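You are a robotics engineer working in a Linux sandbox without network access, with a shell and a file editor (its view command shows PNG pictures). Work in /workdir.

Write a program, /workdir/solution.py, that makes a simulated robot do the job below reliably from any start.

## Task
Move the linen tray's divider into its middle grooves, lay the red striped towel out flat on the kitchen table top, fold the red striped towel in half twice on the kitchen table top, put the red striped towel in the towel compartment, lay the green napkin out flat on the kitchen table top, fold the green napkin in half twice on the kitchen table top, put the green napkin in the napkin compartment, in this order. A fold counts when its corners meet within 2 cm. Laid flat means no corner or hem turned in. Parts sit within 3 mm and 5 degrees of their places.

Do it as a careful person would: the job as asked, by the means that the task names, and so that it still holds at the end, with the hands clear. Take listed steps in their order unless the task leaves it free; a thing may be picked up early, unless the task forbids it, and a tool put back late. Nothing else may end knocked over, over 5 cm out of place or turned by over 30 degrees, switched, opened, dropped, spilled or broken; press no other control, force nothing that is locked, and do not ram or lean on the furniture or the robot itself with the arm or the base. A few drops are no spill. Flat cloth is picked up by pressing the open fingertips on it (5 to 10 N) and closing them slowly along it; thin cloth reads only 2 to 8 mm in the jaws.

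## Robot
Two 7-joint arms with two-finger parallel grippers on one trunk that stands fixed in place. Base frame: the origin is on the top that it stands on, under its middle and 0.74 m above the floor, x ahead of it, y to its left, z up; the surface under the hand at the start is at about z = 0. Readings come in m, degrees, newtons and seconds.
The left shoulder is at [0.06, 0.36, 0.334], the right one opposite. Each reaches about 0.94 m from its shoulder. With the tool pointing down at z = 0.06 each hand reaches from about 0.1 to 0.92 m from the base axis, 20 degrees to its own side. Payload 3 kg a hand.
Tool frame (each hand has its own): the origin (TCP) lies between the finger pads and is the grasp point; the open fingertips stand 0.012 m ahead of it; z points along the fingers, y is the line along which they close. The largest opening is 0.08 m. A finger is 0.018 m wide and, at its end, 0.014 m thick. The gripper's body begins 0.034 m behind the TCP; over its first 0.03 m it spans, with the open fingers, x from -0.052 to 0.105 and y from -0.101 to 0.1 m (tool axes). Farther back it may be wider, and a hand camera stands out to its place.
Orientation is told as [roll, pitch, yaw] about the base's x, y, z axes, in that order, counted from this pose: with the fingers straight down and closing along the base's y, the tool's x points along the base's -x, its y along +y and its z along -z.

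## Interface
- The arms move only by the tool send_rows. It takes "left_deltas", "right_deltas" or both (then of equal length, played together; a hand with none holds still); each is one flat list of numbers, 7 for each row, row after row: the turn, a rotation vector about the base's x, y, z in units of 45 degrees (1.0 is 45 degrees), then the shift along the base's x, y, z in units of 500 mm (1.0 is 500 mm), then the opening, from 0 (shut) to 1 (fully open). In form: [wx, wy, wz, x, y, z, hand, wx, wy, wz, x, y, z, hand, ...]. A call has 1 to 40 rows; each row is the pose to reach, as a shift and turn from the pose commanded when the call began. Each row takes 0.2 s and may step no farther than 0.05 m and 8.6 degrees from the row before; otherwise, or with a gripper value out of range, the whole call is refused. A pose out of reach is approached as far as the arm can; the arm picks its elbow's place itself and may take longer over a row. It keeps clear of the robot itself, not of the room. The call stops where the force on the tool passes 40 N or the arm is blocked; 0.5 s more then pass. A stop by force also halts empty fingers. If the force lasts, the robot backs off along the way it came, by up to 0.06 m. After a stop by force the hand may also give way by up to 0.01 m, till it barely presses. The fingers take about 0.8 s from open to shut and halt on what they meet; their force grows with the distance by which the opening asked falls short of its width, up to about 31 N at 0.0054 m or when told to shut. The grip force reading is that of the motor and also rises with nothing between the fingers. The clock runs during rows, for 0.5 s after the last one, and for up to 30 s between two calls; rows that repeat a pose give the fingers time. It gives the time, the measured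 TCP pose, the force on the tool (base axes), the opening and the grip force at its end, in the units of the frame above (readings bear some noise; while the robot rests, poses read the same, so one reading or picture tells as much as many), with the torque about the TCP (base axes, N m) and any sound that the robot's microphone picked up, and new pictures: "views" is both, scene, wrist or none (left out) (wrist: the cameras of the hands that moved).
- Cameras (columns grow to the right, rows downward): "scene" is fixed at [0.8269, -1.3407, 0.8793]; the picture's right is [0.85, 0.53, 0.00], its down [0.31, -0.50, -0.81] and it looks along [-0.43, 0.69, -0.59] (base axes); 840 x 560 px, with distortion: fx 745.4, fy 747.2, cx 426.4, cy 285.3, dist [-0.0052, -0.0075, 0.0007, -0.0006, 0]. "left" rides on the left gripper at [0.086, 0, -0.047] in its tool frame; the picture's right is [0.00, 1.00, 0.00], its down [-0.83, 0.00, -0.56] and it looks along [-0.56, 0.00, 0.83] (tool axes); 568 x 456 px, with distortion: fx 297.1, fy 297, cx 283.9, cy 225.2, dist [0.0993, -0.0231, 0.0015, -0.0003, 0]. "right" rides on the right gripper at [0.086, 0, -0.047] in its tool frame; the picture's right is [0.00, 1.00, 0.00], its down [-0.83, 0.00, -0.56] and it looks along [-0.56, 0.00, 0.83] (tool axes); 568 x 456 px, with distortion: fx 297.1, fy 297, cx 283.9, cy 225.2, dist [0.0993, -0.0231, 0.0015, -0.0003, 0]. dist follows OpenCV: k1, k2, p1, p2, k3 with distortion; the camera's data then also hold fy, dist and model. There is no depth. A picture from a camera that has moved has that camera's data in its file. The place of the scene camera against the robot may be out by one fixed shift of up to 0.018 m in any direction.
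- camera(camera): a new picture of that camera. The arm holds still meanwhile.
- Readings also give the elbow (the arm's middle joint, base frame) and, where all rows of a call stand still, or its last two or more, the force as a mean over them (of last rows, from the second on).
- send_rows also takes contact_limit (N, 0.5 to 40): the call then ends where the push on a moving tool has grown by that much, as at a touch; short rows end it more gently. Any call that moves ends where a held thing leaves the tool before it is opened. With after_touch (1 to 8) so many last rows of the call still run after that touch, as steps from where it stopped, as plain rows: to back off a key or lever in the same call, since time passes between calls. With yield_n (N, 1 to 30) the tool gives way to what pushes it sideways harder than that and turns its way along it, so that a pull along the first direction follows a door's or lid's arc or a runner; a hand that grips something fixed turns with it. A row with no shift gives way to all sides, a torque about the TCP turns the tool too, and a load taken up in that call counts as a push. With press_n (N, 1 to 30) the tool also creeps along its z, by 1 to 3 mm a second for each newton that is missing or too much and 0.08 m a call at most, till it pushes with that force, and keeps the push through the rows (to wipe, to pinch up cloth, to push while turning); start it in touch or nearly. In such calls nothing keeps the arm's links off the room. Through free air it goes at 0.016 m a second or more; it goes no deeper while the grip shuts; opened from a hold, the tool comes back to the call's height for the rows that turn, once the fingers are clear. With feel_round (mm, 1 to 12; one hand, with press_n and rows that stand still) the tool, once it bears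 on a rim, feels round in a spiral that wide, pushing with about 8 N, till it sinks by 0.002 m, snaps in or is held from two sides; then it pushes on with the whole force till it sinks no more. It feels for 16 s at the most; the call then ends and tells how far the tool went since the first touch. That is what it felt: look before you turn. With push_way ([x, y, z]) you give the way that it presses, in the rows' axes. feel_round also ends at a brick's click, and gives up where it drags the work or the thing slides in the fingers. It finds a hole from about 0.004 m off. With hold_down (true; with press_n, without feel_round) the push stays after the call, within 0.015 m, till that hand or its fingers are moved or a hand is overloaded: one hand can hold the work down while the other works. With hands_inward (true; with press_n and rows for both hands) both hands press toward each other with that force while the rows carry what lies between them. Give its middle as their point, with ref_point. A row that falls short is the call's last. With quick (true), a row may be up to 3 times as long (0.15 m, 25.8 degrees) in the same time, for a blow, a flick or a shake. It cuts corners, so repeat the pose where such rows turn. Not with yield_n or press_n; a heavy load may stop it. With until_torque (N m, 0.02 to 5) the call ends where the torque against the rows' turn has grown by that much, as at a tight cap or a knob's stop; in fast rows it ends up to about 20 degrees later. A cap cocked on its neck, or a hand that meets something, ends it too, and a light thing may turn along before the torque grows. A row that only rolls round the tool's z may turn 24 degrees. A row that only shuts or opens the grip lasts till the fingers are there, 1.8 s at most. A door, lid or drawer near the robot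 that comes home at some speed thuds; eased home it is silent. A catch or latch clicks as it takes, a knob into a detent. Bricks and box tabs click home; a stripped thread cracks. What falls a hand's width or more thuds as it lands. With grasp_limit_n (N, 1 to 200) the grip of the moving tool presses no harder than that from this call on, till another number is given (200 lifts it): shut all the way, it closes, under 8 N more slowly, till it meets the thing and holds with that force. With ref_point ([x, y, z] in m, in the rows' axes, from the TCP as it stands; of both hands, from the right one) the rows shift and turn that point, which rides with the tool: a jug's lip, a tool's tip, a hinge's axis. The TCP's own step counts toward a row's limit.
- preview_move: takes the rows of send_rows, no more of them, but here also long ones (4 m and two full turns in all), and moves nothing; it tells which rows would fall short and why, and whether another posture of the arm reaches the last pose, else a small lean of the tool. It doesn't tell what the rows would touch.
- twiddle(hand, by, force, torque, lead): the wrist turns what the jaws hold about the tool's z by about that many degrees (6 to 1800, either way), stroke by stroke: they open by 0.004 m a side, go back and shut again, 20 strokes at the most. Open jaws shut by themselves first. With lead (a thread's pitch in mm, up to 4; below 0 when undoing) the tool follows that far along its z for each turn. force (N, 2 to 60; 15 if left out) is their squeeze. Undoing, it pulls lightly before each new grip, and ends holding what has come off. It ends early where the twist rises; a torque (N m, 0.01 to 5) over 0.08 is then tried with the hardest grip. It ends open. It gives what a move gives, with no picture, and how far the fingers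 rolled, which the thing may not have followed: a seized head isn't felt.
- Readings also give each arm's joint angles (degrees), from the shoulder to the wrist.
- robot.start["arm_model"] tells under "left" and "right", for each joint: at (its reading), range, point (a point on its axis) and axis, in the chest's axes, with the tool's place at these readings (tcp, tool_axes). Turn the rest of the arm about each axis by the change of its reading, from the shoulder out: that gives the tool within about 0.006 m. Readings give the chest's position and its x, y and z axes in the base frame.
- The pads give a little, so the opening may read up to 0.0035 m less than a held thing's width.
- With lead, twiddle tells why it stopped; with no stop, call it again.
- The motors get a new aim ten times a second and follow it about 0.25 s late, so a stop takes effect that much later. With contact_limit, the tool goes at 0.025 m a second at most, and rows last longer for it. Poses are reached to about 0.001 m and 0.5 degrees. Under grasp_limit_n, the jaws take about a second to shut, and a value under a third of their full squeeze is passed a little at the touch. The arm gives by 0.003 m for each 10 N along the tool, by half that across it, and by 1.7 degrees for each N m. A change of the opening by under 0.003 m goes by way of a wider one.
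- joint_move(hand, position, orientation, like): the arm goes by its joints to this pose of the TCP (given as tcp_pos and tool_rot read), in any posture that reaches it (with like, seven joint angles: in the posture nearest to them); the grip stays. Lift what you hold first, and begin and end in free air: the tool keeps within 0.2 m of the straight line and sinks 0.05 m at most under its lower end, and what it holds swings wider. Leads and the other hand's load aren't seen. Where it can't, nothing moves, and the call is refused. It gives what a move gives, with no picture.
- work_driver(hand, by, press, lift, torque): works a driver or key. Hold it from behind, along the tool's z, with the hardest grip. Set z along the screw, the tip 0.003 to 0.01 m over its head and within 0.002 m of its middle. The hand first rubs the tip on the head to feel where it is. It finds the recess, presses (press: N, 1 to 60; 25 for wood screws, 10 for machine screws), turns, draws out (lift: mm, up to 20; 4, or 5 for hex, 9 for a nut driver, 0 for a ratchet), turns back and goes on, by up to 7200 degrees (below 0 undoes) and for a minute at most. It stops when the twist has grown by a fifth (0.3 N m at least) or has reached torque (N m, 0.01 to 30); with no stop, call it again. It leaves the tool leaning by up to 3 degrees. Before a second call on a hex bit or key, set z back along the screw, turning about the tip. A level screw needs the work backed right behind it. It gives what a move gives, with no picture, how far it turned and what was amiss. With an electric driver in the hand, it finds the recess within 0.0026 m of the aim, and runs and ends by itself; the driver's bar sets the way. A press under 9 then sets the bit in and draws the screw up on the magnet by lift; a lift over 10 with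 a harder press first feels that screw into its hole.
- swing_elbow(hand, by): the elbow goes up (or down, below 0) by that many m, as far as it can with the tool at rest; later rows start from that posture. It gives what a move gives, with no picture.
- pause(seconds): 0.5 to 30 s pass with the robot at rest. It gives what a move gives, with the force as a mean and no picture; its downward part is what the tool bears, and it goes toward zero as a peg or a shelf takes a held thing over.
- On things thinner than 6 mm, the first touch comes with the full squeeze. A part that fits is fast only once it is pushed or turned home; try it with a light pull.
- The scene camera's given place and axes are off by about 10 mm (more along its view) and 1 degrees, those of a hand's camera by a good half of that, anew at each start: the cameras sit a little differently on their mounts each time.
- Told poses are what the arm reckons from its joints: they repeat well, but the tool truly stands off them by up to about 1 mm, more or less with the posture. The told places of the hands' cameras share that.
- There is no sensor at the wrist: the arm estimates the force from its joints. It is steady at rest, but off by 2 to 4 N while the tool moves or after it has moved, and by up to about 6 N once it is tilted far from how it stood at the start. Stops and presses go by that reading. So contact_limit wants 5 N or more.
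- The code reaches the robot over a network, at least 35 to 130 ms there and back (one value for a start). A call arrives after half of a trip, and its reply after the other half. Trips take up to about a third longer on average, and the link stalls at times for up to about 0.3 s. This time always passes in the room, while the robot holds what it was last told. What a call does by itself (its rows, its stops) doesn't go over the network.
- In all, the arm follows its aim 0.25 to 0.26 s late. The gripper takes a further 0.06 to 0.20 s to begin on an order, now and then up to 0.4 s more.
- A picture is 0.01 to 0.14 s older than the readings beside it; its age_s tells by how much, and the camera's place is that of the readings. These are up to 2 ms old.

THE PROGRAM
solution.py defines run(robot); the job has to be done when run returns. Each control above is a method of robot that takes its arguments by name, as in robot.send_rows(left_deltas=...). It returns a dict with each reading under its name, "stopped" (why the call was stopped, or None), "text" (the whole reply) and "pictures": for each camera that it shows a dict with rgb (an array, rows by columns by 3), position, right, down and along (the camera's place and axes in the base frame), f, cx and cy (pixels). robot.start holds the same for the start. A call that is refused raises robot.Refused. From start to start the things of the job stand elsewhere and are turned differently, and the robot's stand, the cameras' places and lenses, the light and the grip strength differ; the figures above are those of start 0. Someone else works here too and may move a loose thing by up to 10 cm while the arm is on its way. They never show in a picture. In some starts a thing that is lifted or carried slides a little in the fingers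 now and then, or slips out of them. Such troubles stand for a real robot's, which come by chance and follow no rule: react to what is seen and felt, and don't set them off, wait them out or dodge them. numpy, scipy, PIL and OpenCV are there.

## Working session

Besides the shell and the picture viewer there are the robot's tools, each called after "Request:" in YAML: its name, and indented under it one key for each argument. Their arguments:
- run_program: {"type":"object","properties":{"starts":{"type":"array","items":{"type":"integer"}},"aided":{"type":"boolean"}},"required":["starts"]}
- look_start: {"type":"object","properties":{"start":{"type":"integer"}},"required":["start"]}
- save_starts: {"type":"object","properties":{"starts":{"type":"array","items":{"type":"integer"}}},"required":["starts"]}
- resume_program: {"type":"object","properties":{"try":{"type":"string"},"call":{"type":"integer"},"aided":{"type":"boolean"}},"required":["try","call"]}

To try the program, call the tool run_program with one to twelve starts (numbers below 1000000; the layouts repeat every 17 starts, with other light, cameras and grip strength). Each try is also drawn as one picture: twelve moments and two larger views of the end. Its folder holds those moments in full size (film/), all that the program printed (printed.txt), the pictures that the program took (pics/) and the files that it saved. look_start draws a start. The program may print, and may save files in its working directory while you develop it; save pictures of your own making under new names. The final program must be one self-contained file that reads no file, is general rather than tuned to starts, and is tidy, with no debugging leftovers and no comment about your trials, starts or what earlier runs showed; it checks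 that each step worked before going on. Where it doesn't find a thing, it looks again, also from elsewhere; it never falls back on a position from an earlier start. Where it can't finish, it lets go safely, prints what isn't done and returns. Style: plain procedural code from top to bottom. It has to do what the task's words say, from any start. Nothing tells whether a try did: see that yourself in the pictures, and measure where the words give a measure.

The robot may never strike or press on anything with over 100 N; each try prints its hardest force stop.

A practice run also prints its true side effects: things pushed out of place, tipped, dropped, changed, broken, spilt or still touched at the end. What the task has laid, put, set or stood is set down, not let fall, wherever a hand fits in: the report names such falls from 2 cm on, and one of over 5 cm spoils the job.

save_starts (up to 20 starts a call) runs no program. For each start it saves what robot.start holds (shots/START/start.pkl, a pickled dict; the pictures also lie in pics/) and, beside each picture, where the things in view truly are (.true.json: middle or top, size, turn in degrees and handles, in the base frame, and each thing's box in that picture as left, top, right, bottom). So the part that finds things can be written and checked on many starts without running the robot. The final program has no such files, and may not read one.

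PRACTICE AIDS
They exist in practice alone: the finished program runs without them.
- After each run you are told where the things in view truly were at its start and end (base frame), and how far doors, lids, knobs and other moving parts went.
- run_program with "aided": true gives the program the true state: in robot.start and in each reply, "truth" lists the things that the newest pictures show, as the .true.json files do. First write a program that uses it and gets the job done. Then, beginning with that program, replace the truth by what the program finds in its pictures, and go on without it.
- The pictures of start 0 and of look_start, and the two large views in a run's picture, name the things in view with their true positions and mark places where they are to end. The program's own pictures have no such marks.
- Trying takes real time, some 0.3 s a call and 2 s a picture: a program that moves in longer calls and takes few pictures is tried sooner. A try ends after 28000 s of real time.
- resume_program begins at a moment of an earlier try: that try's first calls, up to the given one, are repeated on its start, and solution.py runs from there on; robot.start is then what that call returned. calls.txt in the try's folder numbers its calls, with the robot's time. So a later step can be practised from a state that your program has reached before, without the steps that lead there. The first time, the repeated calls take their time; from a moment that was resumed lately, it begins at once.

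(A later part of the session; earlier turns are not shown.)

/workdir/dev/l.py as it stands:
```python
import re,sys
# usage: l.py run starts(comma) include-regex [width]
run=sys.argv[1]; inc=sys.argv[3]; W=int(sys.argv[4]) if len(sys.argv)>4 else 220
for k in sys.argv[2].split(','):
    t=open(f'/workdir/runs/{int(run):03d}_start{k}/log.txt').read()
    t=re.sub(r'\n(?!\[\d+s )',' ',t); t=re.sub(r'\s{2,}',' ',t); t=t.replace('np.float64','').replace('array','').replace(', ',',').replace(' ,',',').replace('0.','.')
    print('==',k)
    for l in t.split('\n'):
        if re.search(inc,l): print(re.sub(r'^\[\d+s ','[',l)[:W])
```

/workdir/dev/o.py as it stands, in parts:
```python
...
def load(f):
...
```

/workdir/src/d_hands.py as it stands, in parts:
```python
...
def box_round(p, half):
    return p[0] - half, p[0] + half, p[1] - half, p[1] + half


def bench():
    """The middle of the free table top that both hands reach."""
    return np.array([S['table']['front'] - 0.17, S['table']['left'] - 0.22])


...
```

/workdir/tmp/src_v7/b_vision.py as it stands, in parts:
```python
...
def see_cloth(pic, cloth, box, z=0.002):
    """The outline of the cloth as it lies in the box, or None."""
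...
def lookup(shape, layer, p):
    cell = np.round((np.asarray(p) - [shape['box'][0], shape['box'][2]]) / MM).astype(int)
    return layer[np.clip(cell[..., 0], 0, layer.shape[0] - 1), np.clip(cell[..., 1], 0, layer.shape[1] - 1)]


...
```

View /workdir/tmp/m.jpg

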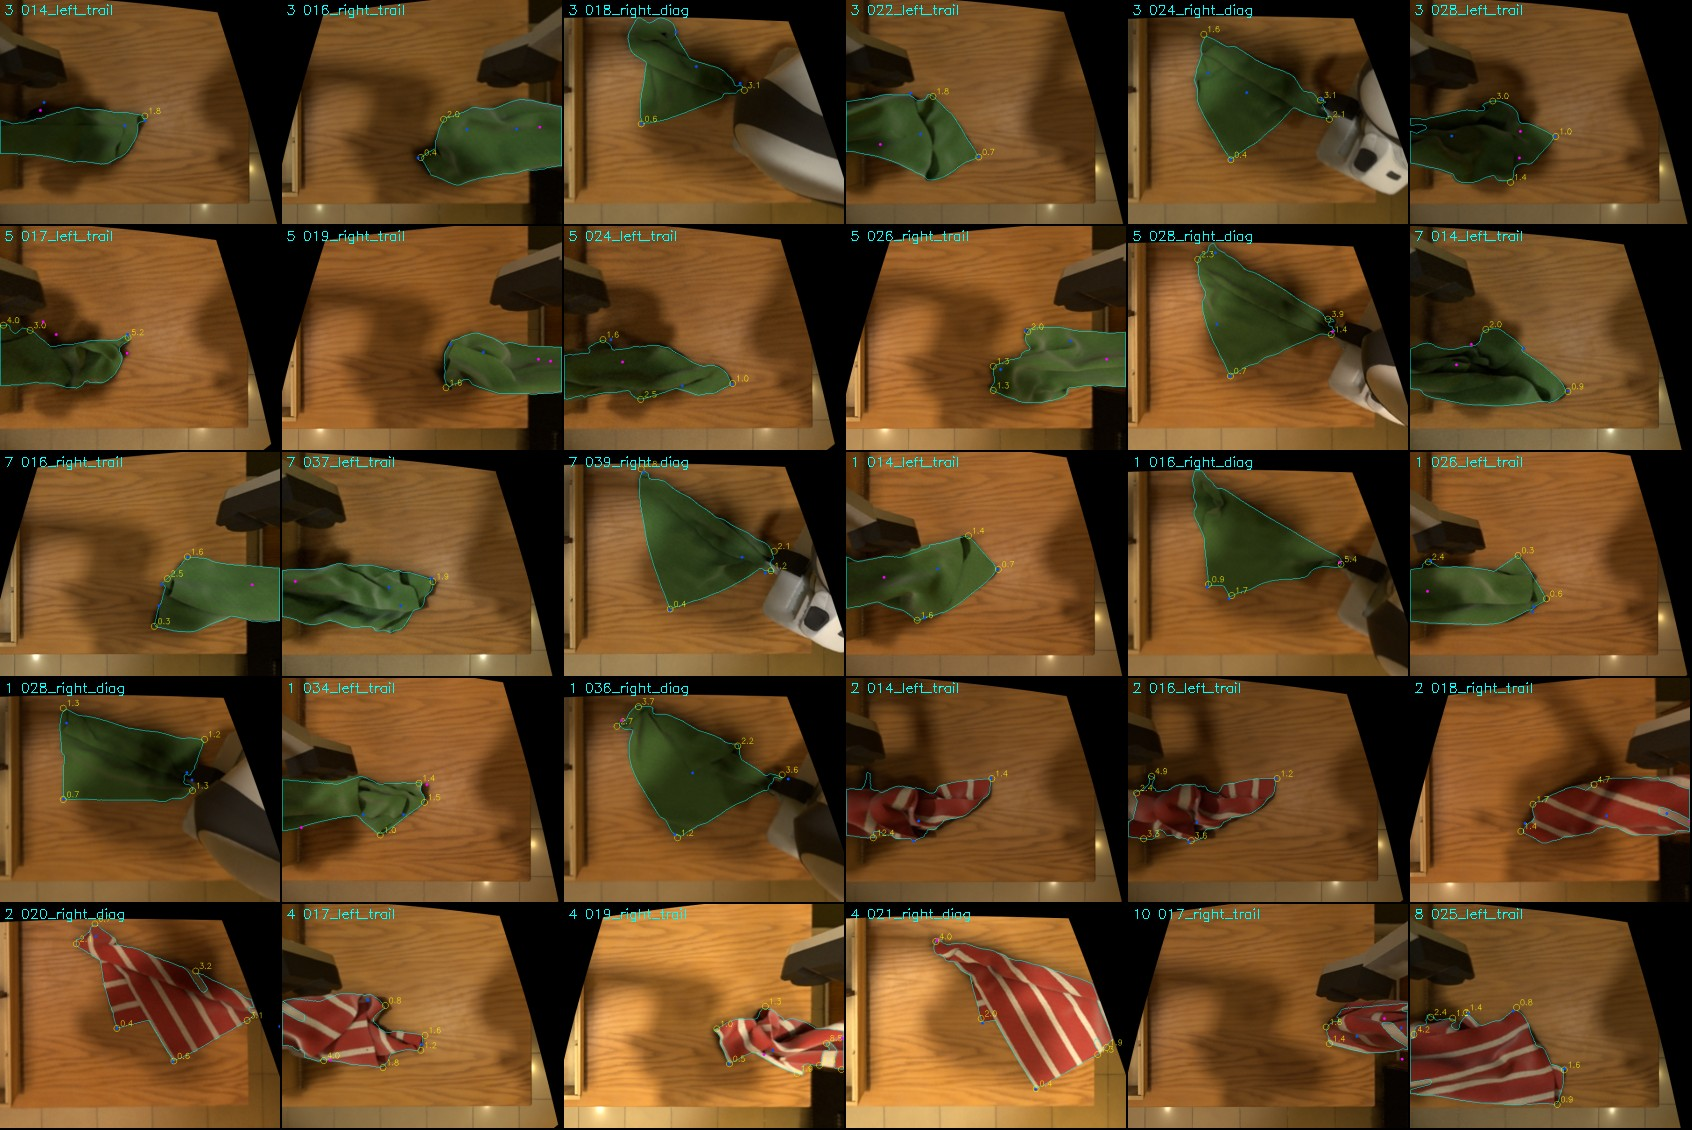

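```bash
cd /workdir; python3 dev/l.py 006 0,2,4,5,6,8,10,11 'AIR|TROUBLE|TAUT|SPAN|HANG|Error' 135 | sed 's/ F\[.*//' | awk '/^==/{n=0} n++<8'; grep -n '^def ' tmp/src_v6/e_spread.py | tr '\n' ' '; sed -n '/^def take_lowest/,/^def pair/p' tmp/src_v6/e_spread.py | cut -c1-170 | head -60
```

```text
== 0
== 2
[46.0 c34] TROUBLE the towel could not be pinched up L [.459,.64,.3] [0,0,-60]
[63.1 c46] TROUBLE the towel could not be pinched up L [.459,.639,.301] [0,0,-60]
[89.2 c61] HANG .531 R [.478,.222,.636] [-3,-33,60]
[101.1 c70] AIR MISS L [.506,.221,.261] [2,-84,-87]
[121.9 c85] AIR MISS L [.513,.189,.266] [0,-85,-84]
[123.0 c86] TROUBLE the hanging tip of the towel could not be taken L [.502,.315,.222] [0,-84,-84]
== 4
[6.8 c40] TROUBLE the towel could not be pinched up L [.46,.64,.3] [0,0,-59]
[87.7 c57] HANG .571 R [.476,.22,.636] [-3,-31,60]
[10.6 c66] AIR MISS L [.499,.247,.325] [-1,-84,-83]
[116.4 c77] TROUBLE the hanging tip of the towel could not be taken L [.476,.402,.366] [0,-32,-89]
[158.1 c97] HANG .553 R [.477,.221,.636] [-3,-32,60]
[171.1 c106] AIR MISS L [.484,.249,.327] [0,-85,-84]
[193.0 c121] AIR MISS L [.448,.125,.301] [2,-85,-87]
== 5
== 6
[64.4 c39] HANG .542 R [.478,.221,.636] [-4,-31,61]
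[76.8 c48] AIR MISS L [.496,.233,.315] [1,-85,-87]
[99.5 c63] AIR MISS L [.491,.288,.301] [-2,-85,-82]
[101.4 c64] TROUBLE the hanging tip of the towel could not be taken L [.48,.412,.257] [2,-85,-87]
[137.5 c82] TROUBLE the towel could not be pinched up L [.46,.64,.3] [0,0,-60]
[167.5 c96] TROUBLE the towel could not be pinched up L [.462,.639,.3] [0,0,-60]
== 8
[73.1 c44] HANG .409 R [.478,.219,.636] [-3,-31,60]
[9.0 c56] AIR ok L [.505,.172,.247] [0,-84,-86]
[9.0 c56] SPAN .4155 .805
[13.6 c74] TAUT .4783 3.9074 L [.478,.581,.32] [0,0,-90]
[143.5 c81] TROUBLE no hem of the towel could be taken L [.408,.594,.03] [0,-12,-110]
[172.5 c98] TROUBLE the towel could not be pinched up L [.46,.639,.3] [0,0,-59]
[205.9 c117] HANG .431 R [.478,.219,.636] [-3,-31,61]
== 10
[53.5 c40] TROUBLE the towel could not be pinched up L [.459,.64,.299] [0,0,-59]
[77.6 c55] HANG .536 R [.477,.22,.636] [-3,-31,60]
[89.4 c64] AIR MISS L [.458,.198,.268] [-1,-84,-83]
[103.4 c74] AIR ok L [.484,.202,.275] [2,-85,-88]
[103.4 c74] SPAN .5113 .9906
[11.9 c77] TAUT .531 2.9991 L [.477,.633,.32] [0,0,-90]
[188.1 c122] TROUBLE no hem of the towel could be taken L [.426,.646,.03] [0,-12,-110]
== 11
9:def hem_beside(shape, index, side, distance): 18:def edge_spots(hand, shape, cloth, corners): 34:def pinch_edge(hand, shape, cloth, corners): 49:def hang_place(): 53:def side_view(spot, direction, distance, z, slant): 57:def hang_up(cloth): 70:def lowest_tip(cloth): 90:def take_lowest_tip(cloth): 119:def pair(right, direction, span, z): 124:def together(*pairs, **options): 128:def swap_for_far_tip(cloth): 150:def lay_diagonal(cloth, span): 162:def exposed_hems(shape, cloth, held=None): 187:def hem_spots(hem): 194:def take_hem(cloth): 221:def lay_flat(cloth): 241:def lies_flat(shape, cloth): 248:def unfurl(cloth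, shape): 267:def lay_out(cloth): 286:def set_down(cloth): def take_lowest_tip(cloth):
    """The left hand takes the lowest corner of the cloth that hangs from the right; returns the distance between the hands."""
    rest(1.0)
    tips = hanging_tips(picture('left', 'rough'), cloth, tcp('right'))
    if not tips:
        raise Trouble(f'the {cloth} does not hang in the hand')
    length = tcp('right')[2] - tips[0][0][2]
    log('HANG', length, st('right'), truth(cloth)[0])
    if length < 0.26:
        raise Trouble(f'the {cloth} hangs bunched up')
    for attempt in range(3):
        go('right', way(at(hang_place(), length + 0.25), 60 + 40 * attempt), ease=4)
        target = lowest_tip(cloth)
        if target is None:
            continue
        forward, lean = at(toward(-85), 0), leaning(-85, 85)
        back = way(target - 0.12 * forward - 0.045 * UP, -85, WIDE, lean)
        go('left', back)
        go('left', way(target - 0.045 * UP, lean=lean), way(target + 0.006 * forward, lean=lean), step=0.025)
        picture('left', 'air'); log('air', st('left'), truth(cloth)[0])
        play({'left': [here('left', 0)] * 2})
        squeeze_fully('left')
        log('AIR', 'ok' if holding('left') else 'MISS', st('left'))
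        if holding('left'):
            return gap(tcp('left'), tcp('right'))
        go('left', back)
    raise Trouble(f'the hanging tip of the {cloth} could not be taken')


def pair(right, direction, span, z):
```

```bash
cd /workdir; python3 dev/l.py 012 2,10,11 '!!.*reach|elbow' 330 | sed 's/stopped.*pose//; s/out of reach,approached as far as the arm can//g; s/F\[[^]]*\]//g' | cut -c1-300 | head -24; python3 dev/l.py 012 3,4 '40 N' 330 | sed 's/(the readings.*\[\]//' | cut -c1-260;  python3 dev/l.py 012 4,8 'lowered|SEAT|grip' 90 | cut -c1-62 | tr '\n' ' ' | cut -c1-1500; cd dev; python3 - <<'E'
from o import *
d=load('/workdir/runs/012_start8/s022_left_find.pkl'); sh=see_cloth(d['pic'],'towel',box_round(bench(),0.33))
o=sh['outline']; u=lookup(sh,sh['unseen'],o); print(sh['cut'],o[u][[0,-1]] if u.any() else None,d['pic']['position'],sh['box'])
E
```

```text
== 2
[4.1 c27] elbow L [.46,.64,.3] [0,0,-60]  w.0796 g0 q[15,-12,-48,132,-11,56,-86]
[176.7 c92] elbow R [.42,-.051,.25] [0,0,44]  w.0799 g0 q[-21,-12,61,138,15,48,-15]
[225.8 c112] elbow R [.42,-.052,.25] [0,0,44]  w.0785 g0 q[11,-7,28,139,4,46,-7]
[328.0 c161] !! out of reach ['left hand : row 3 (row 3: joint 4 at its end (1 is at the shoulder); short by .013 m and .0 degrees)'] L [.296,.511,.056] [0,0,-90]  w.0504 g0 q[-62,4,20,173,-28,3,-103] R [.297,.113,.068] [0,21,90]  w.05 g0 q[45,33,21,114,-24,57,-7]
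[328.9 c162] elbow L [.297,.511,.056] [0,0,-90]  w.0504 g0 q[-62,4,20,173,-28,3,-103]
[33.0 c163] elbow R [.297,.113,.069] [0,21,89]  w.05 g0 q[56,31,9,114,-16,55,-12]
[33.8 c164] !! out of reach ["left hand : row 1 (row 1: the arm would meet the robot's body; short by .01 m and .0 degrees)"] L [.297,.51,.058] [0,0,-90]  w.0504 g0 q[-69,3,26,173,-33,3,-99] R [.296,.114,.069] [0,21,90]  w.05 g0 q[56,31,9,114,-16,55,-12]
[331.6 c165] !! out of reach ['left hand : row 1 (row 1: joint 4 at its end (1 is at the shoulder); short by .034 m and 6.0 degrees)'] L [.297,.511,.058] [0,0,-90]  w.0504 g0 q[-69,3,26,173,-33,3,-99] R [.296,.113,.099] [0,14,90]  w.05 g0 q[53,24,11,120,-14,49,-14]
[332.4 c166] elbow L [.297,.51,.058] [0,0,-90]  w.0504 g0 q[-69,3,26,173,-33,3,-99]
[333.3 c167] elbow R [.296,.113,.099] [0,15,90]  w.05 g0 q[53,24,11,120,-14,49,-14]
[334.0 c168] !! out of reach ['left hand : row 1 (row 1: joint 4 at its end (1 is at the shoulder); short by .034 m and 6.0 degrees)'] L [.297,.511,.058] [0,0,-90]  w.0504 g0 q[-69,3,26,173,-33,3,-99] R [.296,.114,.12] [0,9,90]  w.05 g0 q[51,20,12,124,-12,44,-16]
== 10
[41.1 c27] elbow L [.46,.64,.3] [0,0,-60]  w.0796 g0 q[14,-12,-48,132,-11,55,-86]
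[123.6 c71] elbow L [.46,.641,.3] [0,0,-60]  w.08 g0 q[7,-10,-41,132,-8,55,-88]
[125.0 c72] elbow R [.419,-.051,.25] [0,0,45]  w.08 g0 q[2,-7,38,138,6,47,-9]
[262.8 c146] !! out of reach ['left hand : row 3 (row 3: joint 4 at its end (1 is at the shoulder); short by .013 m and .0 degrees)'] L [.295,.515,.056] [0,0,-89]  w.0498 g0 q[-4,4,-20,173,28,3,-142] R [.295,.106,.069] [0,23,90]  w.0496 g0 q[27,40,41,112,-38,66,1]
[263.6 c147] elbow L [.295,.515,.056] [0,0,-89]  w.0498 g0 q[-4,4,-20,173,28,3,-142]
[265.0 c148] elbow R [.295,.106,.069] [0,23,89]  w.0496 g0 q[52,31,13,114,-19,58,-10]
[273.1 c152] elbow L [.541,.305,.353] [0,33,-6]  w.08 g0 q[56,17,-56,99,9,104,-10]
[316.0 c173] !! out of reach ["left hand : row 2 (row 2: the arm would meet the robot's body; short by .017 m and .0 degrees)"] L [.295,.482,.036] [0,0,-89]  w.0494 g0 q[89,-16,-139,166,-86,10,-54] R [.295,.139,.053] [0,15,90]  w.0496 g0 q[56,33,10,113,-16,48,-12]
[317.2 c174] elbow L [.295,.482,.036] [0,0,-89]  w.0494 g0 q[106,-13,-154,167,-82,5,-56]
[318.1 c175] elbow R [.295,.139,.053] [0,15,90]  w.0496 g0 q[56,33,10,113,-16,48,-12]
[319.0 c176] !! out of reach ["left hand : row 1 (row 1: the arm would meet the robot's body; short by .008 m and .0 degrees)"] L [.295,.483,.045] [0,0,-89]  w.0494 g0 q[104,-10,-151,169,-72,5,-64] R [.295,.138,.06] [0,15,90]  w.0496 g0 q[56,32,10,114,-15,49,-12]
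== 3
[289.2 c142] !! stopped in row 3 (left hand): the force on the tool passed its limit at 40 N  L [.474,.287,.077] [2,0,-168] F[0,0,0] w.056 g0 q[-53,22,53,149,-41,23,-130]
[289.2 c142] TROUBLE stopped in row 3 (left hand): the force on the tool passed its limit at 40 N (the readings are from after the stop) (hand on the other arm); the commanded pose is now the measured one L [.474,.287,.077] [2,0,-168] F[0,0,0] w.056 g0 q[-53,2
== 4
[304.5 c139] !! stopped in row 7 (left hand): the force on the tool passed its limit at 40 N  L [.392,.228,.014] [0,0,146] F[0,0,0] w.0129 g0 q[15,19,1,159,-17,0,-179]
[306.4 c140] !! stopped in row 4 (left hand): the force on the tool passed its limit at 40 N  L [.392,.228,.014] [0,0,145] F[0,1,1] w.0078 g1 q[14,19,2,159,-17,0,-179]
[308.1 c141] !! stopped in row 4 (left hand): the force on the tool passed its limit at 40 N  L [.392,.228,.014] [0,0,145] F[0,0,0] w.007 g0 q[13,19,3,159,-17,0,-180]
[315.0 c144] !! stopped in row 19 (right hand): the force on the tool passed its limit at 40 N  L [.432,.353,.214] [-1,0,-92] F[-1,-12,-3] w.0027 g28 q[-11,-19,12,158,6,42,-97] R [.435,.135,.173] [0,-3,89] F[3,13,3] w.0047 g30 q[12,29,43,112,-26,44,-19]
[315.0 c144] TROUBLE stopped in row 19 (right hand): the force on the tool passed its limit at 40 N (the readings are from after the stop); the commanded pose is now the measured one L [.432,.353,.214] [-1,0,-92] F[-1,-12,-3] w.0027 g28 q[-11,-19,12,158,6,42,-
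== 4 [25.8 c17] div grip L [.243,-.097,.06] [0,0,-89] F[0,-1,0] w.0 [31.7 c20] lowered .1012 L [.353,-.098,.104] [0,0,-89] F[1,-2, [31.7 c20] SEAT 0 0 0 no [38.4 c22] lowered .0352 L [.386,.236,.054] [0,0,-90] F[0,-1,1 [47.5 c26] lowered .1011 L [.354,-.097,.103] [0,0,-89] F[-1,0, [47.5 c26] SEAT 0 0 -.5 no [54.2 c28] lowered .0351 L [.386,.236,.054] [0,0,-89] F[-1,0,0 [62.7 c32] lowered .101 L [.353,-.096,.106] [0,0,-89] F[-1,-3, [62.7 c32] SEAT 0 0 .5 no [69.5 c34] lowered .035 L [.386,.236,.054] [0,0,-89] F[-2,0,9] [78.3 c38] lowered .101 L [.352,-.096,.104] [0,0,-89] F[-2,0,0 [78.3 c38] SEAT -1.2 0 0 no [84.9 c40] lowered .035 L [.386,.236,.054] [0,0,-89] F[0,0,0]  [93.4 c44] lowered .101 L [.354,-.097,.102] [0,0,-89] F[0,-2,0 [95.7 c45] lowered .059 L [.354,-.096,.06] [0,0,-89] F[-2,0,5] [95.7 c45] SEAT 1.2 0 0 yes == 8 [26.1 c17] div grip L [.244,-.098,.059] [0,0,-89] F[2,-1,-1] w [31.9 c20] lowered .1004 L [.354,-.098,.103] [0,0,-90] F[0,-1, [31.9 c20] SEAT 0 0 0 no [38.6 c22] lowered .0344 L [.388,.233,.053] [0,0,-90] F[1,0,2] [46.9 c26] lowered .1003 L [.354,-.098,.101] [0,0,-90] F[1,-2, [49.2 c27] lowered .0583 L [.354,-.098,.059] [0,0,-90] F[0,-1, [49.2 c27] SEAT 0 0 -.5 yes 
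True [[0.58592238 0.069     ]
 [0.601      0.0948489 ]] [0.50393323 0.31203264 0.43753789] (np.float64(0.10799999999999993), np.float64(0.768), np.float64(-0.01599999999999996), np.float64(0.6440000000000001))
```

```bash
cd /workdir && ls && wc -l src/*.py && cat build.sh && cat src/a_motion.py
```

```text
__pycache__
build.sh
dev
pics
runs
shots
solution.py
src
start0
tmp
  256 src/a_motion.py
  281 src/b_vision.py
  133 src/c_room.py
  283 src/d_hands.py
  269 src/e_spread.py
  214 src/f_fold.py
   43 src/z_dev.py
 1479 total
#!/bin/bash
cd /workdir; cat src/[a-z]_*.py > solution.py; python3 -c "import ast;ast.parse(open('solution.py').read())" && python3 -m pyflakes solution.py 2>/dev/null; wc -l solution.py
"""Set the linen tray's divider, then lay out, fold twice and put away the towel and the napkin.

Lengths are in metres and angles in degrees, in the robot's base frame.
"""
import cv2
import numpy as np
from scipy.optimize import least_squares
from scipy.spatial.transform import Rotation

HANDS = ('left', 'right')
OTHER = {'left': 'right', 'right': 'left'}
SIDE = {'left': 1, 'right': -1}
SHOULDER = {'left': np.array([0.06, 0.36]), 'right': np.array([0.06, -0.36])}
SHOULDER_Z = 0.334
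FINGERS_DOWN = np.diag([-1.0, 1.0, -1.0])
CAMERA_IN_TOOL = np.array([0.086, 0.0, -0.047])
CAMERA_SLANT = 34
BODY = np.array([(x, y, -0.034) for x in (-0.052, 0, 0.052) for y in np.linspace(-0.101, 0.101, 9)]
                + [(x, y, -0.034) for x in (0.08, 0.105) for y in (-0.035, 0, 0.035)])
WIDE = 0.08
UP = np.array([0.0, 0.0, 1.0])

S = {}  # the robot, its latest readings and what has been measured in the room


class Trouble(Exception):
    """A step did not work."""


# ---------------------------------------------------------------- geometry

def unit(v):
    return np.asarray(v, float) / max(np.linalg.norm(v), 1e-9)


def gap(a, b):
    return float(np.linalg.norm(np.asarray(a, float) - b))


def heading(v):
    return float(np.degrees(np.arctan2(v[1], v[0])))


def toward(degrees):
    return np.array([np.cos(np.radians(degrees)), np.sin(np.radians(degrees))])


def across(v):
    return np.array([-v[1], v[0]])


def wrap(angle, period=360):
    return (angle + period / 2) % period - period / 2


def at(xy, z):
    return np.array([xy[0], xy[1], z], float)


def leaning(direction, degrees):
    """The lean that swings the fingers from straight down toward a direction."""
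    return -across(toward(direction)) * np.radians(degrees)


def tool_axes(yaw, lean):
    turn = Rotation.from_rotvec([lean[0], lean[1], 0]) * Rotation.from_euler('z', yaw, degrees=True)
    return turn.as_matrix() @ FINGERS_DOWN


def bearing(hand, p):
    return heading(np.asarray(p[:2]) - SHOULDER[hand])


def radius(hand, p):
    return gap(p[:2], SHOULDER[hand])


def reaches(hand, p, lean):
    """Whether the wrist is neither too far from the shoulder nor too near."""
    fingers = tool_axes(0, lean)[:, 2]
    wrist = p - 0.21 * fingers
    s = fingers[:2] @ toward(bearing(hand, wrist))
    out, up = radius(hand, wrist) - 0.088 * np.sqrt(1 - s * s), wrist[2] - 0.088 * s - SHOULDER_Z
    return np.hypot(out, up) <= 0.685 and out >= np.interp(p[2], [0.02, 0.15, 0.3], [0.198, 0.255, 0.28])


def headroom(p, yaw, lean):
    """How far the gripper's body stays over the table, the tray's rim and the divider."""
    body = p + BODY @ tool_axes(yaw, lean).T
    along = (body[:, :2] - S['tray']['middle']) @ S['tray']['along']
    under = np.where(over_tray(body, 0.006), np.where(np.abs(along) < 0.055, DIVIDER_TOP, TRAY_RIM), 0)
    return float(np.min(body[:, 2] - under))


def least_lean(hand, p, yaw):
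    """The least lean with which the arm reaches a place and the gripper's body clears the tray."""
    leans = (leaning(bearing(hand, p), degrees) for degrees in sorted(range(-44, 86, 2), key=abs))
    lean = next((lean for lean in leans if reaches(hand, p, lean)), np.zeros(2))
    if p[2] > 0.08:
        return lean
    leans = (lean + leaning(-90 if p[1] > S['tray']['middle'][1] else 90, degrees) for degrees in range(0, 33, 2))
    return max(leans, key=lambda lean: min(headroom(p, yaw, lean), 0.005))


def easy_yaw(hand, p, yaw, period=360):
    """The equivalent yaw nearest to the middle of the wrist's range."""
    middle = bearing(hand, p) - 45 * SIDE[hand]
    return middle + wrap(yaw - middle, period)


# ---------------------------------------------------------------- motion

def call(control, **arguments):
    try:
        reply = getattr(S['robot'], control)(**arguments)
    except S['robot'].Refused as refusal:
        raise Trouble(f'{control} was refused: {refusal}')
    S['now'].update({k: v for k, v in reply.items() if k != 'pictures'})
    dev_call(reply)
    return reply


def tcp(hand):
    return np.array(S['now'][hand + '_tcp_pos'], float)


def axes(hand):
    return Rotation.from_euler('xyz', S['now'][hand + '_tool_rot'], degrees=True).as_matrix() @ FINGERS_DOWN


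def jaws(hand):
    return S['now'][hand + '_gripper_width']


def squeeze(hand):
    return S['now'][hand + '_grasp_force']


def holding(hand):
    return S['aim'][hand][2] == 0 and jaws(hand) > 0.0004


def read_aim(hand, near_yaw, opening):
    """Take the measured orientation as the commanded one."""
    lean = Rotation.align_vectors([axes(hand)[:, 2]], [-UP])[0]
    yaw = heading((lean.inv().as_matrix() @ axes(hand) @ FINGERS_DOWN)[:, 0])
    S['aim'][hand] = (near_yaw + wrap(yaw - near_yaw), lean.as_rotvec()[:2], opening)


def way(p=None, yaw=None, opening=None, lean=None):
    """A waypoint. What is left out stays as it is; with a new place, the lean is that needed to reach it."""
    return p, yaw, lean, opening


def viewpoint(camera, yaw, slant):
    """The waypoint that puts a hand's camera at a place, looking so far up from straight down."""
    lean = leaning(yaw, slant - CAMERA_SLANT)
    return way(np.array(camera, float) - tool_axes(yaw, lean) @ CAMERA_IN_TOOL, yaw, WIDE, lean)


def here(hand, opening=None):
    yaw, lean, aimed = S['aim'][hand]
    return tcp(hand), yaw, lean, aimed if opening is None else opening


def between(a, b, share):
    return tuple(x + share * (y - x) for x, y in zip(a, b))


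def turn_between(a, b):
    return np.degrees(Rotation.from_matrix(tool_axes(*a[1:3]) @ tool_axes(*b[1:3]).T).magnitude())


def plan(ways, step, ease):
    """Rows through the waypoints of one hand or both. With ease, they start and end gently over so many rows."""
    nodes = {}
    for hand, points in ways.items():
        nodes[hand] = [here(hand)]
        for p, yaw, lean, opening in points:
            if p is not None:
                p = np.array(p, float)
                lean = least_lean(hand, p, nodes[hand][-1][1] if yaw is None else yaw) if lean is None else np.array(lean, float)
            nodes[hand].append(tuple(old if new is None else new for old, new in zip(nodes[hand][-1], (p, yaw, lean, opening))))
    legs = []
    for k in range(len(points)):
        rows = 1e-3
        for path in nodes.values():
            parts = [between(path[k], path[k + 1], share) for share in np.linspace(0, 1, 7)]
            turn = 6 * max(turn_between(a, b) for a, b in zip(parts, parts[1:]))
            rows = max(rows, gap(path[k][0], path[k + 1][0]) / step, turn / 8.0)
        legs.append(rows if ease else np.ceil(rows))
    ends = np.r_[0, np.cumsum(legs)]
    count = int(np.ceil(ends[-1] + ease))
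    pace = np.minimum(np.minimum(np.arange(count), np.arange(count)[::-1]) + 0.5, max(ease, 0.5))
    places = np.interp(np.cumsum(pace) / pace.sum() * ends[-1], ends, np.arange(len(ends)))
    leg = np.minimum(places.astype(int), len(legs) - 1)
    return {hand: [between(path[k], path[k + 1], s - k) for k, s in zip(leg, places)] for hand, path in nodes.items()}


def deltas(hand, rows):
    flat = []
    for p, yaw, lean, opening in rows:
        turn = Rotation.from_matrix(tool_axes(yaw, lean) @ axes(hand).T).as_rotvec(degrees=True)
        flat += [*(turn / 45), *((p - tcp(hand)) / 0.5), np.clip(opening / WIDE, 0, 1)]
    return [float(x) for x in flat]


def play(rows, **options):
    """Send rows; returns why they ended early, or None."""
    for first in range(0, len(next(iter(rows.values()))), 40):
        part = {hand: rows[hand][first:first + 40] for hand in rows}
        reply = call('send_rows', **{hand + '_deltas': deltas(hand, part[hand]) for hand in part}, **options)
        why = reply['stopped'] or ('out of reach' if 'out of reach' in reply['text'] else None)
        for hand in part:
            S['aim'][hand] = part[hand][-1][1:]
            if why:
                row = min(part[hand], key=lambda r: gap(r[0], tcp(hand)) + 0.1 * np.linalg.norm(tool_axes(*r[1:3]) - axes(hand)))
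                read_aim(hand, row[1], row[3])
        if why:
            log('   !!', why[:110], [l for l in reply['text'].split('\n') if 'out of reach' in l], *[st(h) for h in rows])
            return why
    return None


def raise_elbow(hand, beyond=0):
    if abs(S['now'][hand + '_joint angles'][2]) >= beyond:
        try:
            call('swing_elbow', hand=hand, by=0.3)
        except Trouble:
            pass
        log('elbow', st(hand))


def move(step=0.045, ease=0, **ways):
    """Take one hand or both through their waypoints, given as left=[...] and right=[...]."""
    rows = plan(ways, step, ease)
    why = play(rows)
    if why == 'out of reach':
        for hand in rows:
            raise_elbow(hand, 10)
        done = min(range(len(rows[hand])), key=lambda k: sum(gap(rows[h][k][0], tcp(h)) + 0.002 * turn_between(rows[h][k], here(h)) for h in rows))
        why = play(plan({h: rows[h][done:][::-3][::-1] for h in rows}, step, 0))
    if why and ('left the tool' in why or any(gap(rows[h][-1][0], tcp(h)) > 0.012 for h in rows)):
        raise Trouble(why)


def go(hand, *points, **options):
    move(**{hand: points}, **options)


def grip(hands, opening):
    return play({hand: [here(hand, opening)] for hand in hands})


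def rest(seconds):
    call('pause', seconds=seconds)
```

```bash
cd /workdir && cat src/b_vision.py
```

```text
# ---------------------------------------------------------------- cameras

MM = 0.001


def remount(pic, fix):
    """The picture with its camera's place corrected by a turn and a shift in the camera's own axes."""
    return {**pic, 'axes': Rotation.from_rotvec(fix[:3]).as_matrix() @ pic['axes'],
            'position': pic['position'] + fix[3:] @ pic['axes']}


def picture(hand, tag=''):
    raw = call('camera', camera=hand)['pictures'][hand]
    pic = {'rgb': np.ascontiguousarray(raw['rgb']), 'hand': hand, 'opening': jaws(hand), 'tool': (tcp(hand), axes(hand)),
           'position': np.array(raw['position'], float),
           'axes': np.array([raw['right'], raw['down'], raw['along']], float),
           'lens': np.array([[raw['f'], 0, raw['cx']], [0, raw.get('fy', raw['f']), raw['cy']], [0, 0, 1]], float),
           'dist': np.array(raw.get('dist', np.zeros(5)), float)}
    pic = remount(pic, S['mount'][hand])
    dev_save(pic, tag)
    return pic


def pixels(pic, points):
    q = (np.asarray(points, float) - pic['position']) @ pic['axes'].T
    depth = np.maximum(q[..., 2], 1e-3)
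    x, y = q[..., 0] / depth, q[..., 1] / depth
    k1, k2, p1, p2, k3 = pic['dist']
    r2 = x * x + y * y
    swell = 1 + r2 * (k1 + r2 * (k2 + r2 * k3))
    u = pic['lens'][0, 0] * (x * swell + 2 * p1 * x * y + p2 * (r2 + 2 * x * x)) + pic['lens'][0, 2]
    v = pic['lens'][1, 1] * (y * swell + p1 * (r2 + 2 * y * y) + 2 * p2 * x * y) + pic['lens'][1, 2]
    return np.where((r2 < 2.2)[..., None], np.stack([u, v], -1), -99.0)


def on_table(pic, uv):
    flat = cv2.undistortPoints(np.asarray(uv, float).reshape(-1, 1, 2), pic['lens'], pic['dist']).reshape(-1, 2)
    rays = np.c_[flat, np.ones(len(flat))] @ pic['axes']
    return (pic['position'] - rays * (pic['position'][2] / rays[:, 2:]))[:, :2]


def clear_of_fingers(pic):
    """The pixels that the hand's own fingers do not cover."""
    clear = np.ones(pic['rgb'].shape[:2], np.uint8)
    clear[:2] = clear[-2:] = clear[:, :2] = clear[:, -2:] = 0
    origin, turn = pic['tool']
    for side in (-1, 1):
        finger = np.array([(x, side * (pic['opening'] / 2 + y), z) for x in (-0.01, 0.01)
                           for y, z in ((-0.002, 0.0125), (0.014, 0.0125), (-0.001, -0.016), (0.012, -0.033), (0.023, -0.02), (0.027, -0.027))])
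        uv = pixels(pic, origin + finger @ turn.T)
        cv2.fillConvexPoly(clear, cv2.convexHull(uv[uv[:, 1] > 0].astype(np.int32)), 0)
    return clear


def redraw(pic, points):
    """The colours that the picture shows at a grid of points, and which of them it shows."""
    uv = pixels(pic, points).astype(np.float32)
    rgb = cv2.remap(pic['rgb'], uv, None, cv2.INTER_LINEAR).astype(np.float32)
    return rgb, cv2.remap(clear_of_fingers(pic), uv, None, cv2.INTER_NEAREST) > 0


def grid(box, z):
    """Points a millimetre apart in a level box (x from, x to, y from, y to): rows along x, columns along y."""
    x, y = np.meshgrid(np.arange(box[0], box[1], MM), np.arange(box[2], box[3], MM), indexing='ij')
    return np.stack([x, y, np.full_like(x, z)], -1)


def blur(image, sigma):
    return cv2.GaussianBlur(image.astype(np.float32), (0, 0), sigma)


def morph(mask, operation, size):
    disc = cv2.getStructuringElement(cv2.MORPH_ELLIPSE, (2 * size + 1, 2 * size + 1))
    return cv2.morphologyEx(mask.astype(np.uint8), operation, disc) > 0


def colours(rgb, sigma=0.9):
    """Hue in degrees, saturation and brightness."""
    rgb = blur(rgb, sigma)
    r, g, b = rgb[..., 0], rgb[..., 1], rgb[..., 2]
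    bright = np.maximum(np.maximum(r, g), b)
    hue = np.degrees(np.arctan2(np.sqrt(3) * (g - b), 2 * r - g - b))
    return hue, (bright - np.minimum(np.minimum(r, g), b)) / (bright + 1), bright


def wooden(pic, rgb):
    hue, saturation, bright = colours(rgb, 1.5)
    wood_hue, wood_saturation = S['wood'][pic['hand']]
    return (np.abs(hue - wood_hue + 1) < 5.5) & (saturation > wood_saturation - 0.17) & (bright > 25)


def learn_wood(pic, box):
    rgb, seen = redraw(pic, grid(box, 0))
    hue, saturation, _ = colours(rgb, 1.5)
    S['wood'][pic['hand']] = float(np.median(hue[seen])), float(np.median(saturation[seen]))


def grain(pic, box):
    rgb, seen = redraw(pic, grid(box, 0))
    light = np.log(rgb[..., 0] + rgb[..., 1] + 8)
    bare = morph(morph(wooden(pic, rgb), cv2.MORPH_CLOSE, 2) & seen, cv2.MORPH_ERODE, 5)
    return np.clip(blur(light, 1) - blur(light, 4), -0.06, 0.06), bare


def grain_matches(one, two, box, reach):
    """Where patches of the table's grain lie in two views, and how firmly each is fixed in each direction."""
    (first, bare_first), (second, bare_second) = one, two
    half, rim = 24, 24 + reach
    matches = []
    for i in range(rim, first.shape[0] - rim, 20):
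        for j in range(rim, first.shape[1] - rim, 20):
            patch = np.s_[i - half:i + half + 1, j - half:j + half + 1]
            if not (bare_first[patch].all() and bare_second[patch].all()):
                continue
            fit = cv2.matchTemplate(second[i - rim:i + rim + 1, j - rim:j + rim + 1], first[patch], cv2.TM_CCOEFF_NORMED)
            a, b = np.unravel_index(np.argmax(fit), fit.shape)
            if fit[a, b] < 0.6 or not (0 < a < 2 * reach and 0 < b < 2 * reach):
                continue
            n = fit[a - 1:a + 2, b - 1:b + 2]
            skew = (n[0, 0] + n[2, 2] - n[0, 2] - n[2, 0]) / 4
            peak = -np.array([[n[0, 1] + n[2, 1] - 2 * n[1, 1], skew], [skew, n[1, 0] + n[1, 2] - 2 * n[1, 1]]])
            firmness, directions = np.linalg.eigh(peak)
            if firmness[0] > 1e-3:
                shift = np.clip(np.linalg.solve(peak, [(n[2, 1] - n[0, 1]) / 2, (n[1, 2] - n[1, 0]) / 2]), -1, 1)
                p = np.array([box[0] + i * MM, box[2] + j * MM])
                matches.append((at(p, 0), at(p + (shift + [a - reach, b - reach]) * MM, 0),
                                (directions * np.sqrt(firmness / firmness[1])).T))
    return matches


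def mount_error(pics, box):
    """The correction of a hand camera's place that makes its views of the table's grain agree."""
    fix = np.zeros(6)
    for reach in (20, 5):
        fixed = [remount(pic, fix) for pic in pics]
        grains = [grain(pic, box) for pic in fixed]
        pairs = []
        for a in range(len(pics)):
            for b in range(a):
                matches = grain_matches(grains[a], grains[b], box, reach)
                if matches:
                    p, q, weight = map(np.array, zip(*matches))
                    pairs.append((pics[a], pixels(fixed[a], p), pics[b], pixels(fixed[b], q), weight))
        for scale in (4.0, 1.0, 0.4):
            fix = least_squares(disagreement, fix, args=(pairs,), loss='cauchy', f_scale=scale, x_scale=0.005).x
    log('mount', np.degrees(fix[:3]), fix[3:], [len(p[1]) for p in pairs], np.median(np.abs(disagreement(fix, pairs))))
    return fix


def disagreement(fix, pairs):
    gaps = [np.einsum('nij,nj->ni', weight, on_table(remount(one, fix), u) - on_table(remount(two, fix), v)).ravel()
            for one, u, two, v, weight in pairs]
    return np.concatenate(gaps + [0.04 * fix]) / MM


# ---------------------------------------------------------------- seeing cloth

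def dyed(pic, cloth, hue, saturation, bright):
    """Where the cloth's own colour shows."""
    wood_hue = S['wood'][pic['hand']][0]
    vivid = saturation * bright > 5
    if cloth == 'towel':
        return vivid & (hue < wood_hue - 12) & (hue > -35) & (saturation > 0.2)
    return vivid & (hue > wood_hue + 24) & (hue < 165) & (saturation > 0.12)


def over_table(p, margin=0.0):
    table = S['table']
    return (p[..., 0] < table['front'] - margin) & (p[..., 1] < table['left'] - margin) & (p[..., 1] > table['right'] + margin)


def see_cloth(pic, cloth, box, z=0.002):
    """The outline of the cloth as it lies in the box, or None."""
    points = grid(box, z)
    rgb, seen = redraw(pic, points)
    hue, saturation, bright = colours(rgb)
    colour = morph(seen & over_table(points, -0.08) & dyed(pic, cloth, hue, saturation, bright), cv2.MORPH_OPEN, 1)
    mask = colour
    if cloth == 'towel':
        stripes = seen & over_table(points, 0.003) & ~over_tray(points, 0.004) & morph(colour, cv2.MORPH_DILATE, 15)
        stripes &= (saturation < S['wood'][pic['hand']][1] - 0.2) & (bright > 45)
        mask = colour | morph(stripes, cv2.MORPH_OPEN, 1)
    mask = morph(mask, cv2.MORPH_CLOSE, 4)
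    contours = cv2.findContours(mask.astype(np.uint8), cv2.RETR_EXTERNAL, cv2.CHAIN_APPROX_NONE)[0]
    contour = max(contours, key=cv2.contourArea, default=None)
    if contour is None or cv2.contourArea(contour) < 400:
        return None
    mask = cv2.drawContours(np.zeros(mask.shape, np.uint8), [contour], -1, 1, -1) > 0
    cells = contour[:, 0, ::-1]
    unseen = morph(np.pad(~seen, 1, constant_values=True), cv2.MORPH_DILATE, 5)[1:-1, 1:-1]
    shape = {'box': box, 'mask': mask, 'colour': colour, 'area': mask.sum() * MM * MM, 'middle': points[mask].mean(0)[:2],
             'cut': unseen[cells[:, 0], cells[:, 1]].any(), 'unseen': unseen, 'outline': evenly(cells * MM + [box[0], box[2]])}
    shape['corners'] = corners_of(shape)
    return shape


def evenly(loop):
    """A closed line, counterclockwise, with its points a millimetre apart."""
    if np.sum(loop[:, 0] * np.roll(loop[:, 1], -1) - loop[:, 1] * np.roll(loop[:, 0], -1)) < 0:
        loop = loop[::-1]
    loop = (np.roll(loop, 1, 0) + loop + np.roll(loop, -1, 0)) / 3
    loop = np.r_[loop, loop[:1]]
    run = np.r_[0, np.cumsum(np.linalg.norm(np.diff(loop, axis=0), axis=1))]
    marks = np.arange(0, run[-1], MM)
    return np.c_[np.interp(marks, run, loop[:, 0]), np.interp(marks, run, loop[:, 1])]


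def lookup(shape, layer, p):
    cell = np.round((np.asarray(p) - [shape['box'][0], shape['box'][2]]) / MM).astype(int)
    return layer[np.clip(cell[..., 0], 0, layer.shape[0] - 1), np.clip(cell[..., 1], 0, layer.shape[1] - 1)]


def line_through(points):
    """A point of the best line, its direction from the first point to the last, and the points' scatter about it."""
    middle = points.mean(0)
    direction = np.linalg.svd(points - middle, full_matrices=False)[2][0]
    direction *= np.sign(direction @ (points[-1] - points[0])) or 1
    return middle, direction, float(np.std((points - middle) @ across(direction)))


def crossing(p, d, q, e):
    sine = across(e) @ d
    return p + d * (across(e) @ (q - p)) / sine if abs(sine) > 0.05 else (p + q) / 2


def corners_of(shape):
    """The outline's jutting corners: place, the directions of both edges, angle, and how far from clean each is."""
    line = shape['outline']
    count = len(line)
    back, ahead = np.roll(line, 22, 0) - line, np.roll(line, -22, 0) - line
    angle = np.degrees(np.arctan2(back[:, 1], back[:, 0]) - np.arctan2(ahead[:, 1], ahead[:, 0])) % 360
    corners = []
    for k in np.flatnonzero(angle < 135):
        if np.argmin(angle[np.arange(k - 15, k + 16) % count]) != 15 or lookup(shape, shape['unseen'], line[k]):
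            continue
        p, d, rough_back = line_through(line[(k - np.arange(7, 40)) % count])
        q, e, rough_ahead = line_through(line[(k + np.arange(7, 40)) % count])
        point = crossing(p, d, q, e)
        blunt = np.linalg.norm(line - point, axis=1).min()
        opening = (heading(d) - heading(e)) % 360
        corners.append({'at': point if blunt < 0.008 else line[k], 'index': k, 'back': d, 'ahead': e, 'angle': opening,
                        'flaw': abs(opening - 90) / 25 + blunt / 0.012 + (rough_back + rough_ahead) / 0.004})
    return corners


def rectangle_of(shape):
    """The four corners of the outline's rectangle (near right, far right, far left, near left) and how well it fits."""
    line = shape['outline']
    quad = cv2.boxPoints(cv2.minAreaRect((line / MM).astype(np.float32))).astype(float) * MM
    quad = quad[np.argsort([wrap(heading(p - quad.mean(0))) for p in quad])]
    sides = []
    for a, b in zip(quad, np.roll(quad, -1, 0)):
        along, inward = (line - a) @ unit(b - a), (line - a) @ across(unit(b - a))
        near = line[(inward < 0.03) & (along > 0.15 * gap(a, b)) & (along < 0.85 * gap(a, b))]
        sides.append(line_through(near)[:2] if len(near) > 10 else (a, unit(b - a)))
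    quad = np.array([crossing(*sides[k - 1], *sides[k]) for k in range(4)])
    missing = [np.linalg.norm(line - p, axis=1).min() for p in quad]
    inside = [cv2.pointPolygonTest((quad / MM).astype(np.float32), tuple(p / MM), True) * MM for p in line[::4]]
    return {'quad': quad, 'missing': np.array(missing), 'stray': float(np.abs(inside).max()),
            'depth': (gap(quad[0], quad[1]) + gap(quad[2], quad[3])) / 2,
            'length': (gap(quad[1], quad[2]) + gap(quad[3], quad[0])) / 2}


def stripe_directions(shape):
    """The direction in which the towel's stripes run at each place of its outline's box."""
    inner = morph(shape['mask'], cv2.MORPH_ERODE, 6)
    dx, dy = np.gradient(blur(shape['colour'], 2.0))
    return np.degrees(np.arctan2(blur(2 * dx * dy * inner, 12), blur((dx * dx - dy * dy) * inner, 12))) / 2 + 90


def hanging_end(pic, cloth, top):
    """The height of the lowest point of a cloth that hangs from top, or None."""
    sideways = at(across(unit(top[:2] - pic['position'][:2])), 0)
    z, offset = np.meshgrid(np.arange(top[2] - 0.08, 0, -MM), np.arange(-0.17, 0.17, MM), indexing='ij')
    rgb, seen = redraw(pic, at(top, 0) + offset[..., None] * sideways + z[..., None] * UP)
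    mask = morph(seen & dyed(pic, cloth, *colours(rgb, 1.2)), cv2.MORPH_OPEN, 1)
    count, labels = cv2.connectedComponents(morph(mask, cv2.MORPH_DILATE, 10 if cloth == 'towel' else 4).astype(np.uint8))
    sizes = np.bincount(labels[mask], minlength=count)
    return float(z[mask & (labels == np.argmax(sizes))].min()) if sizes.max() > 1200 else None
```

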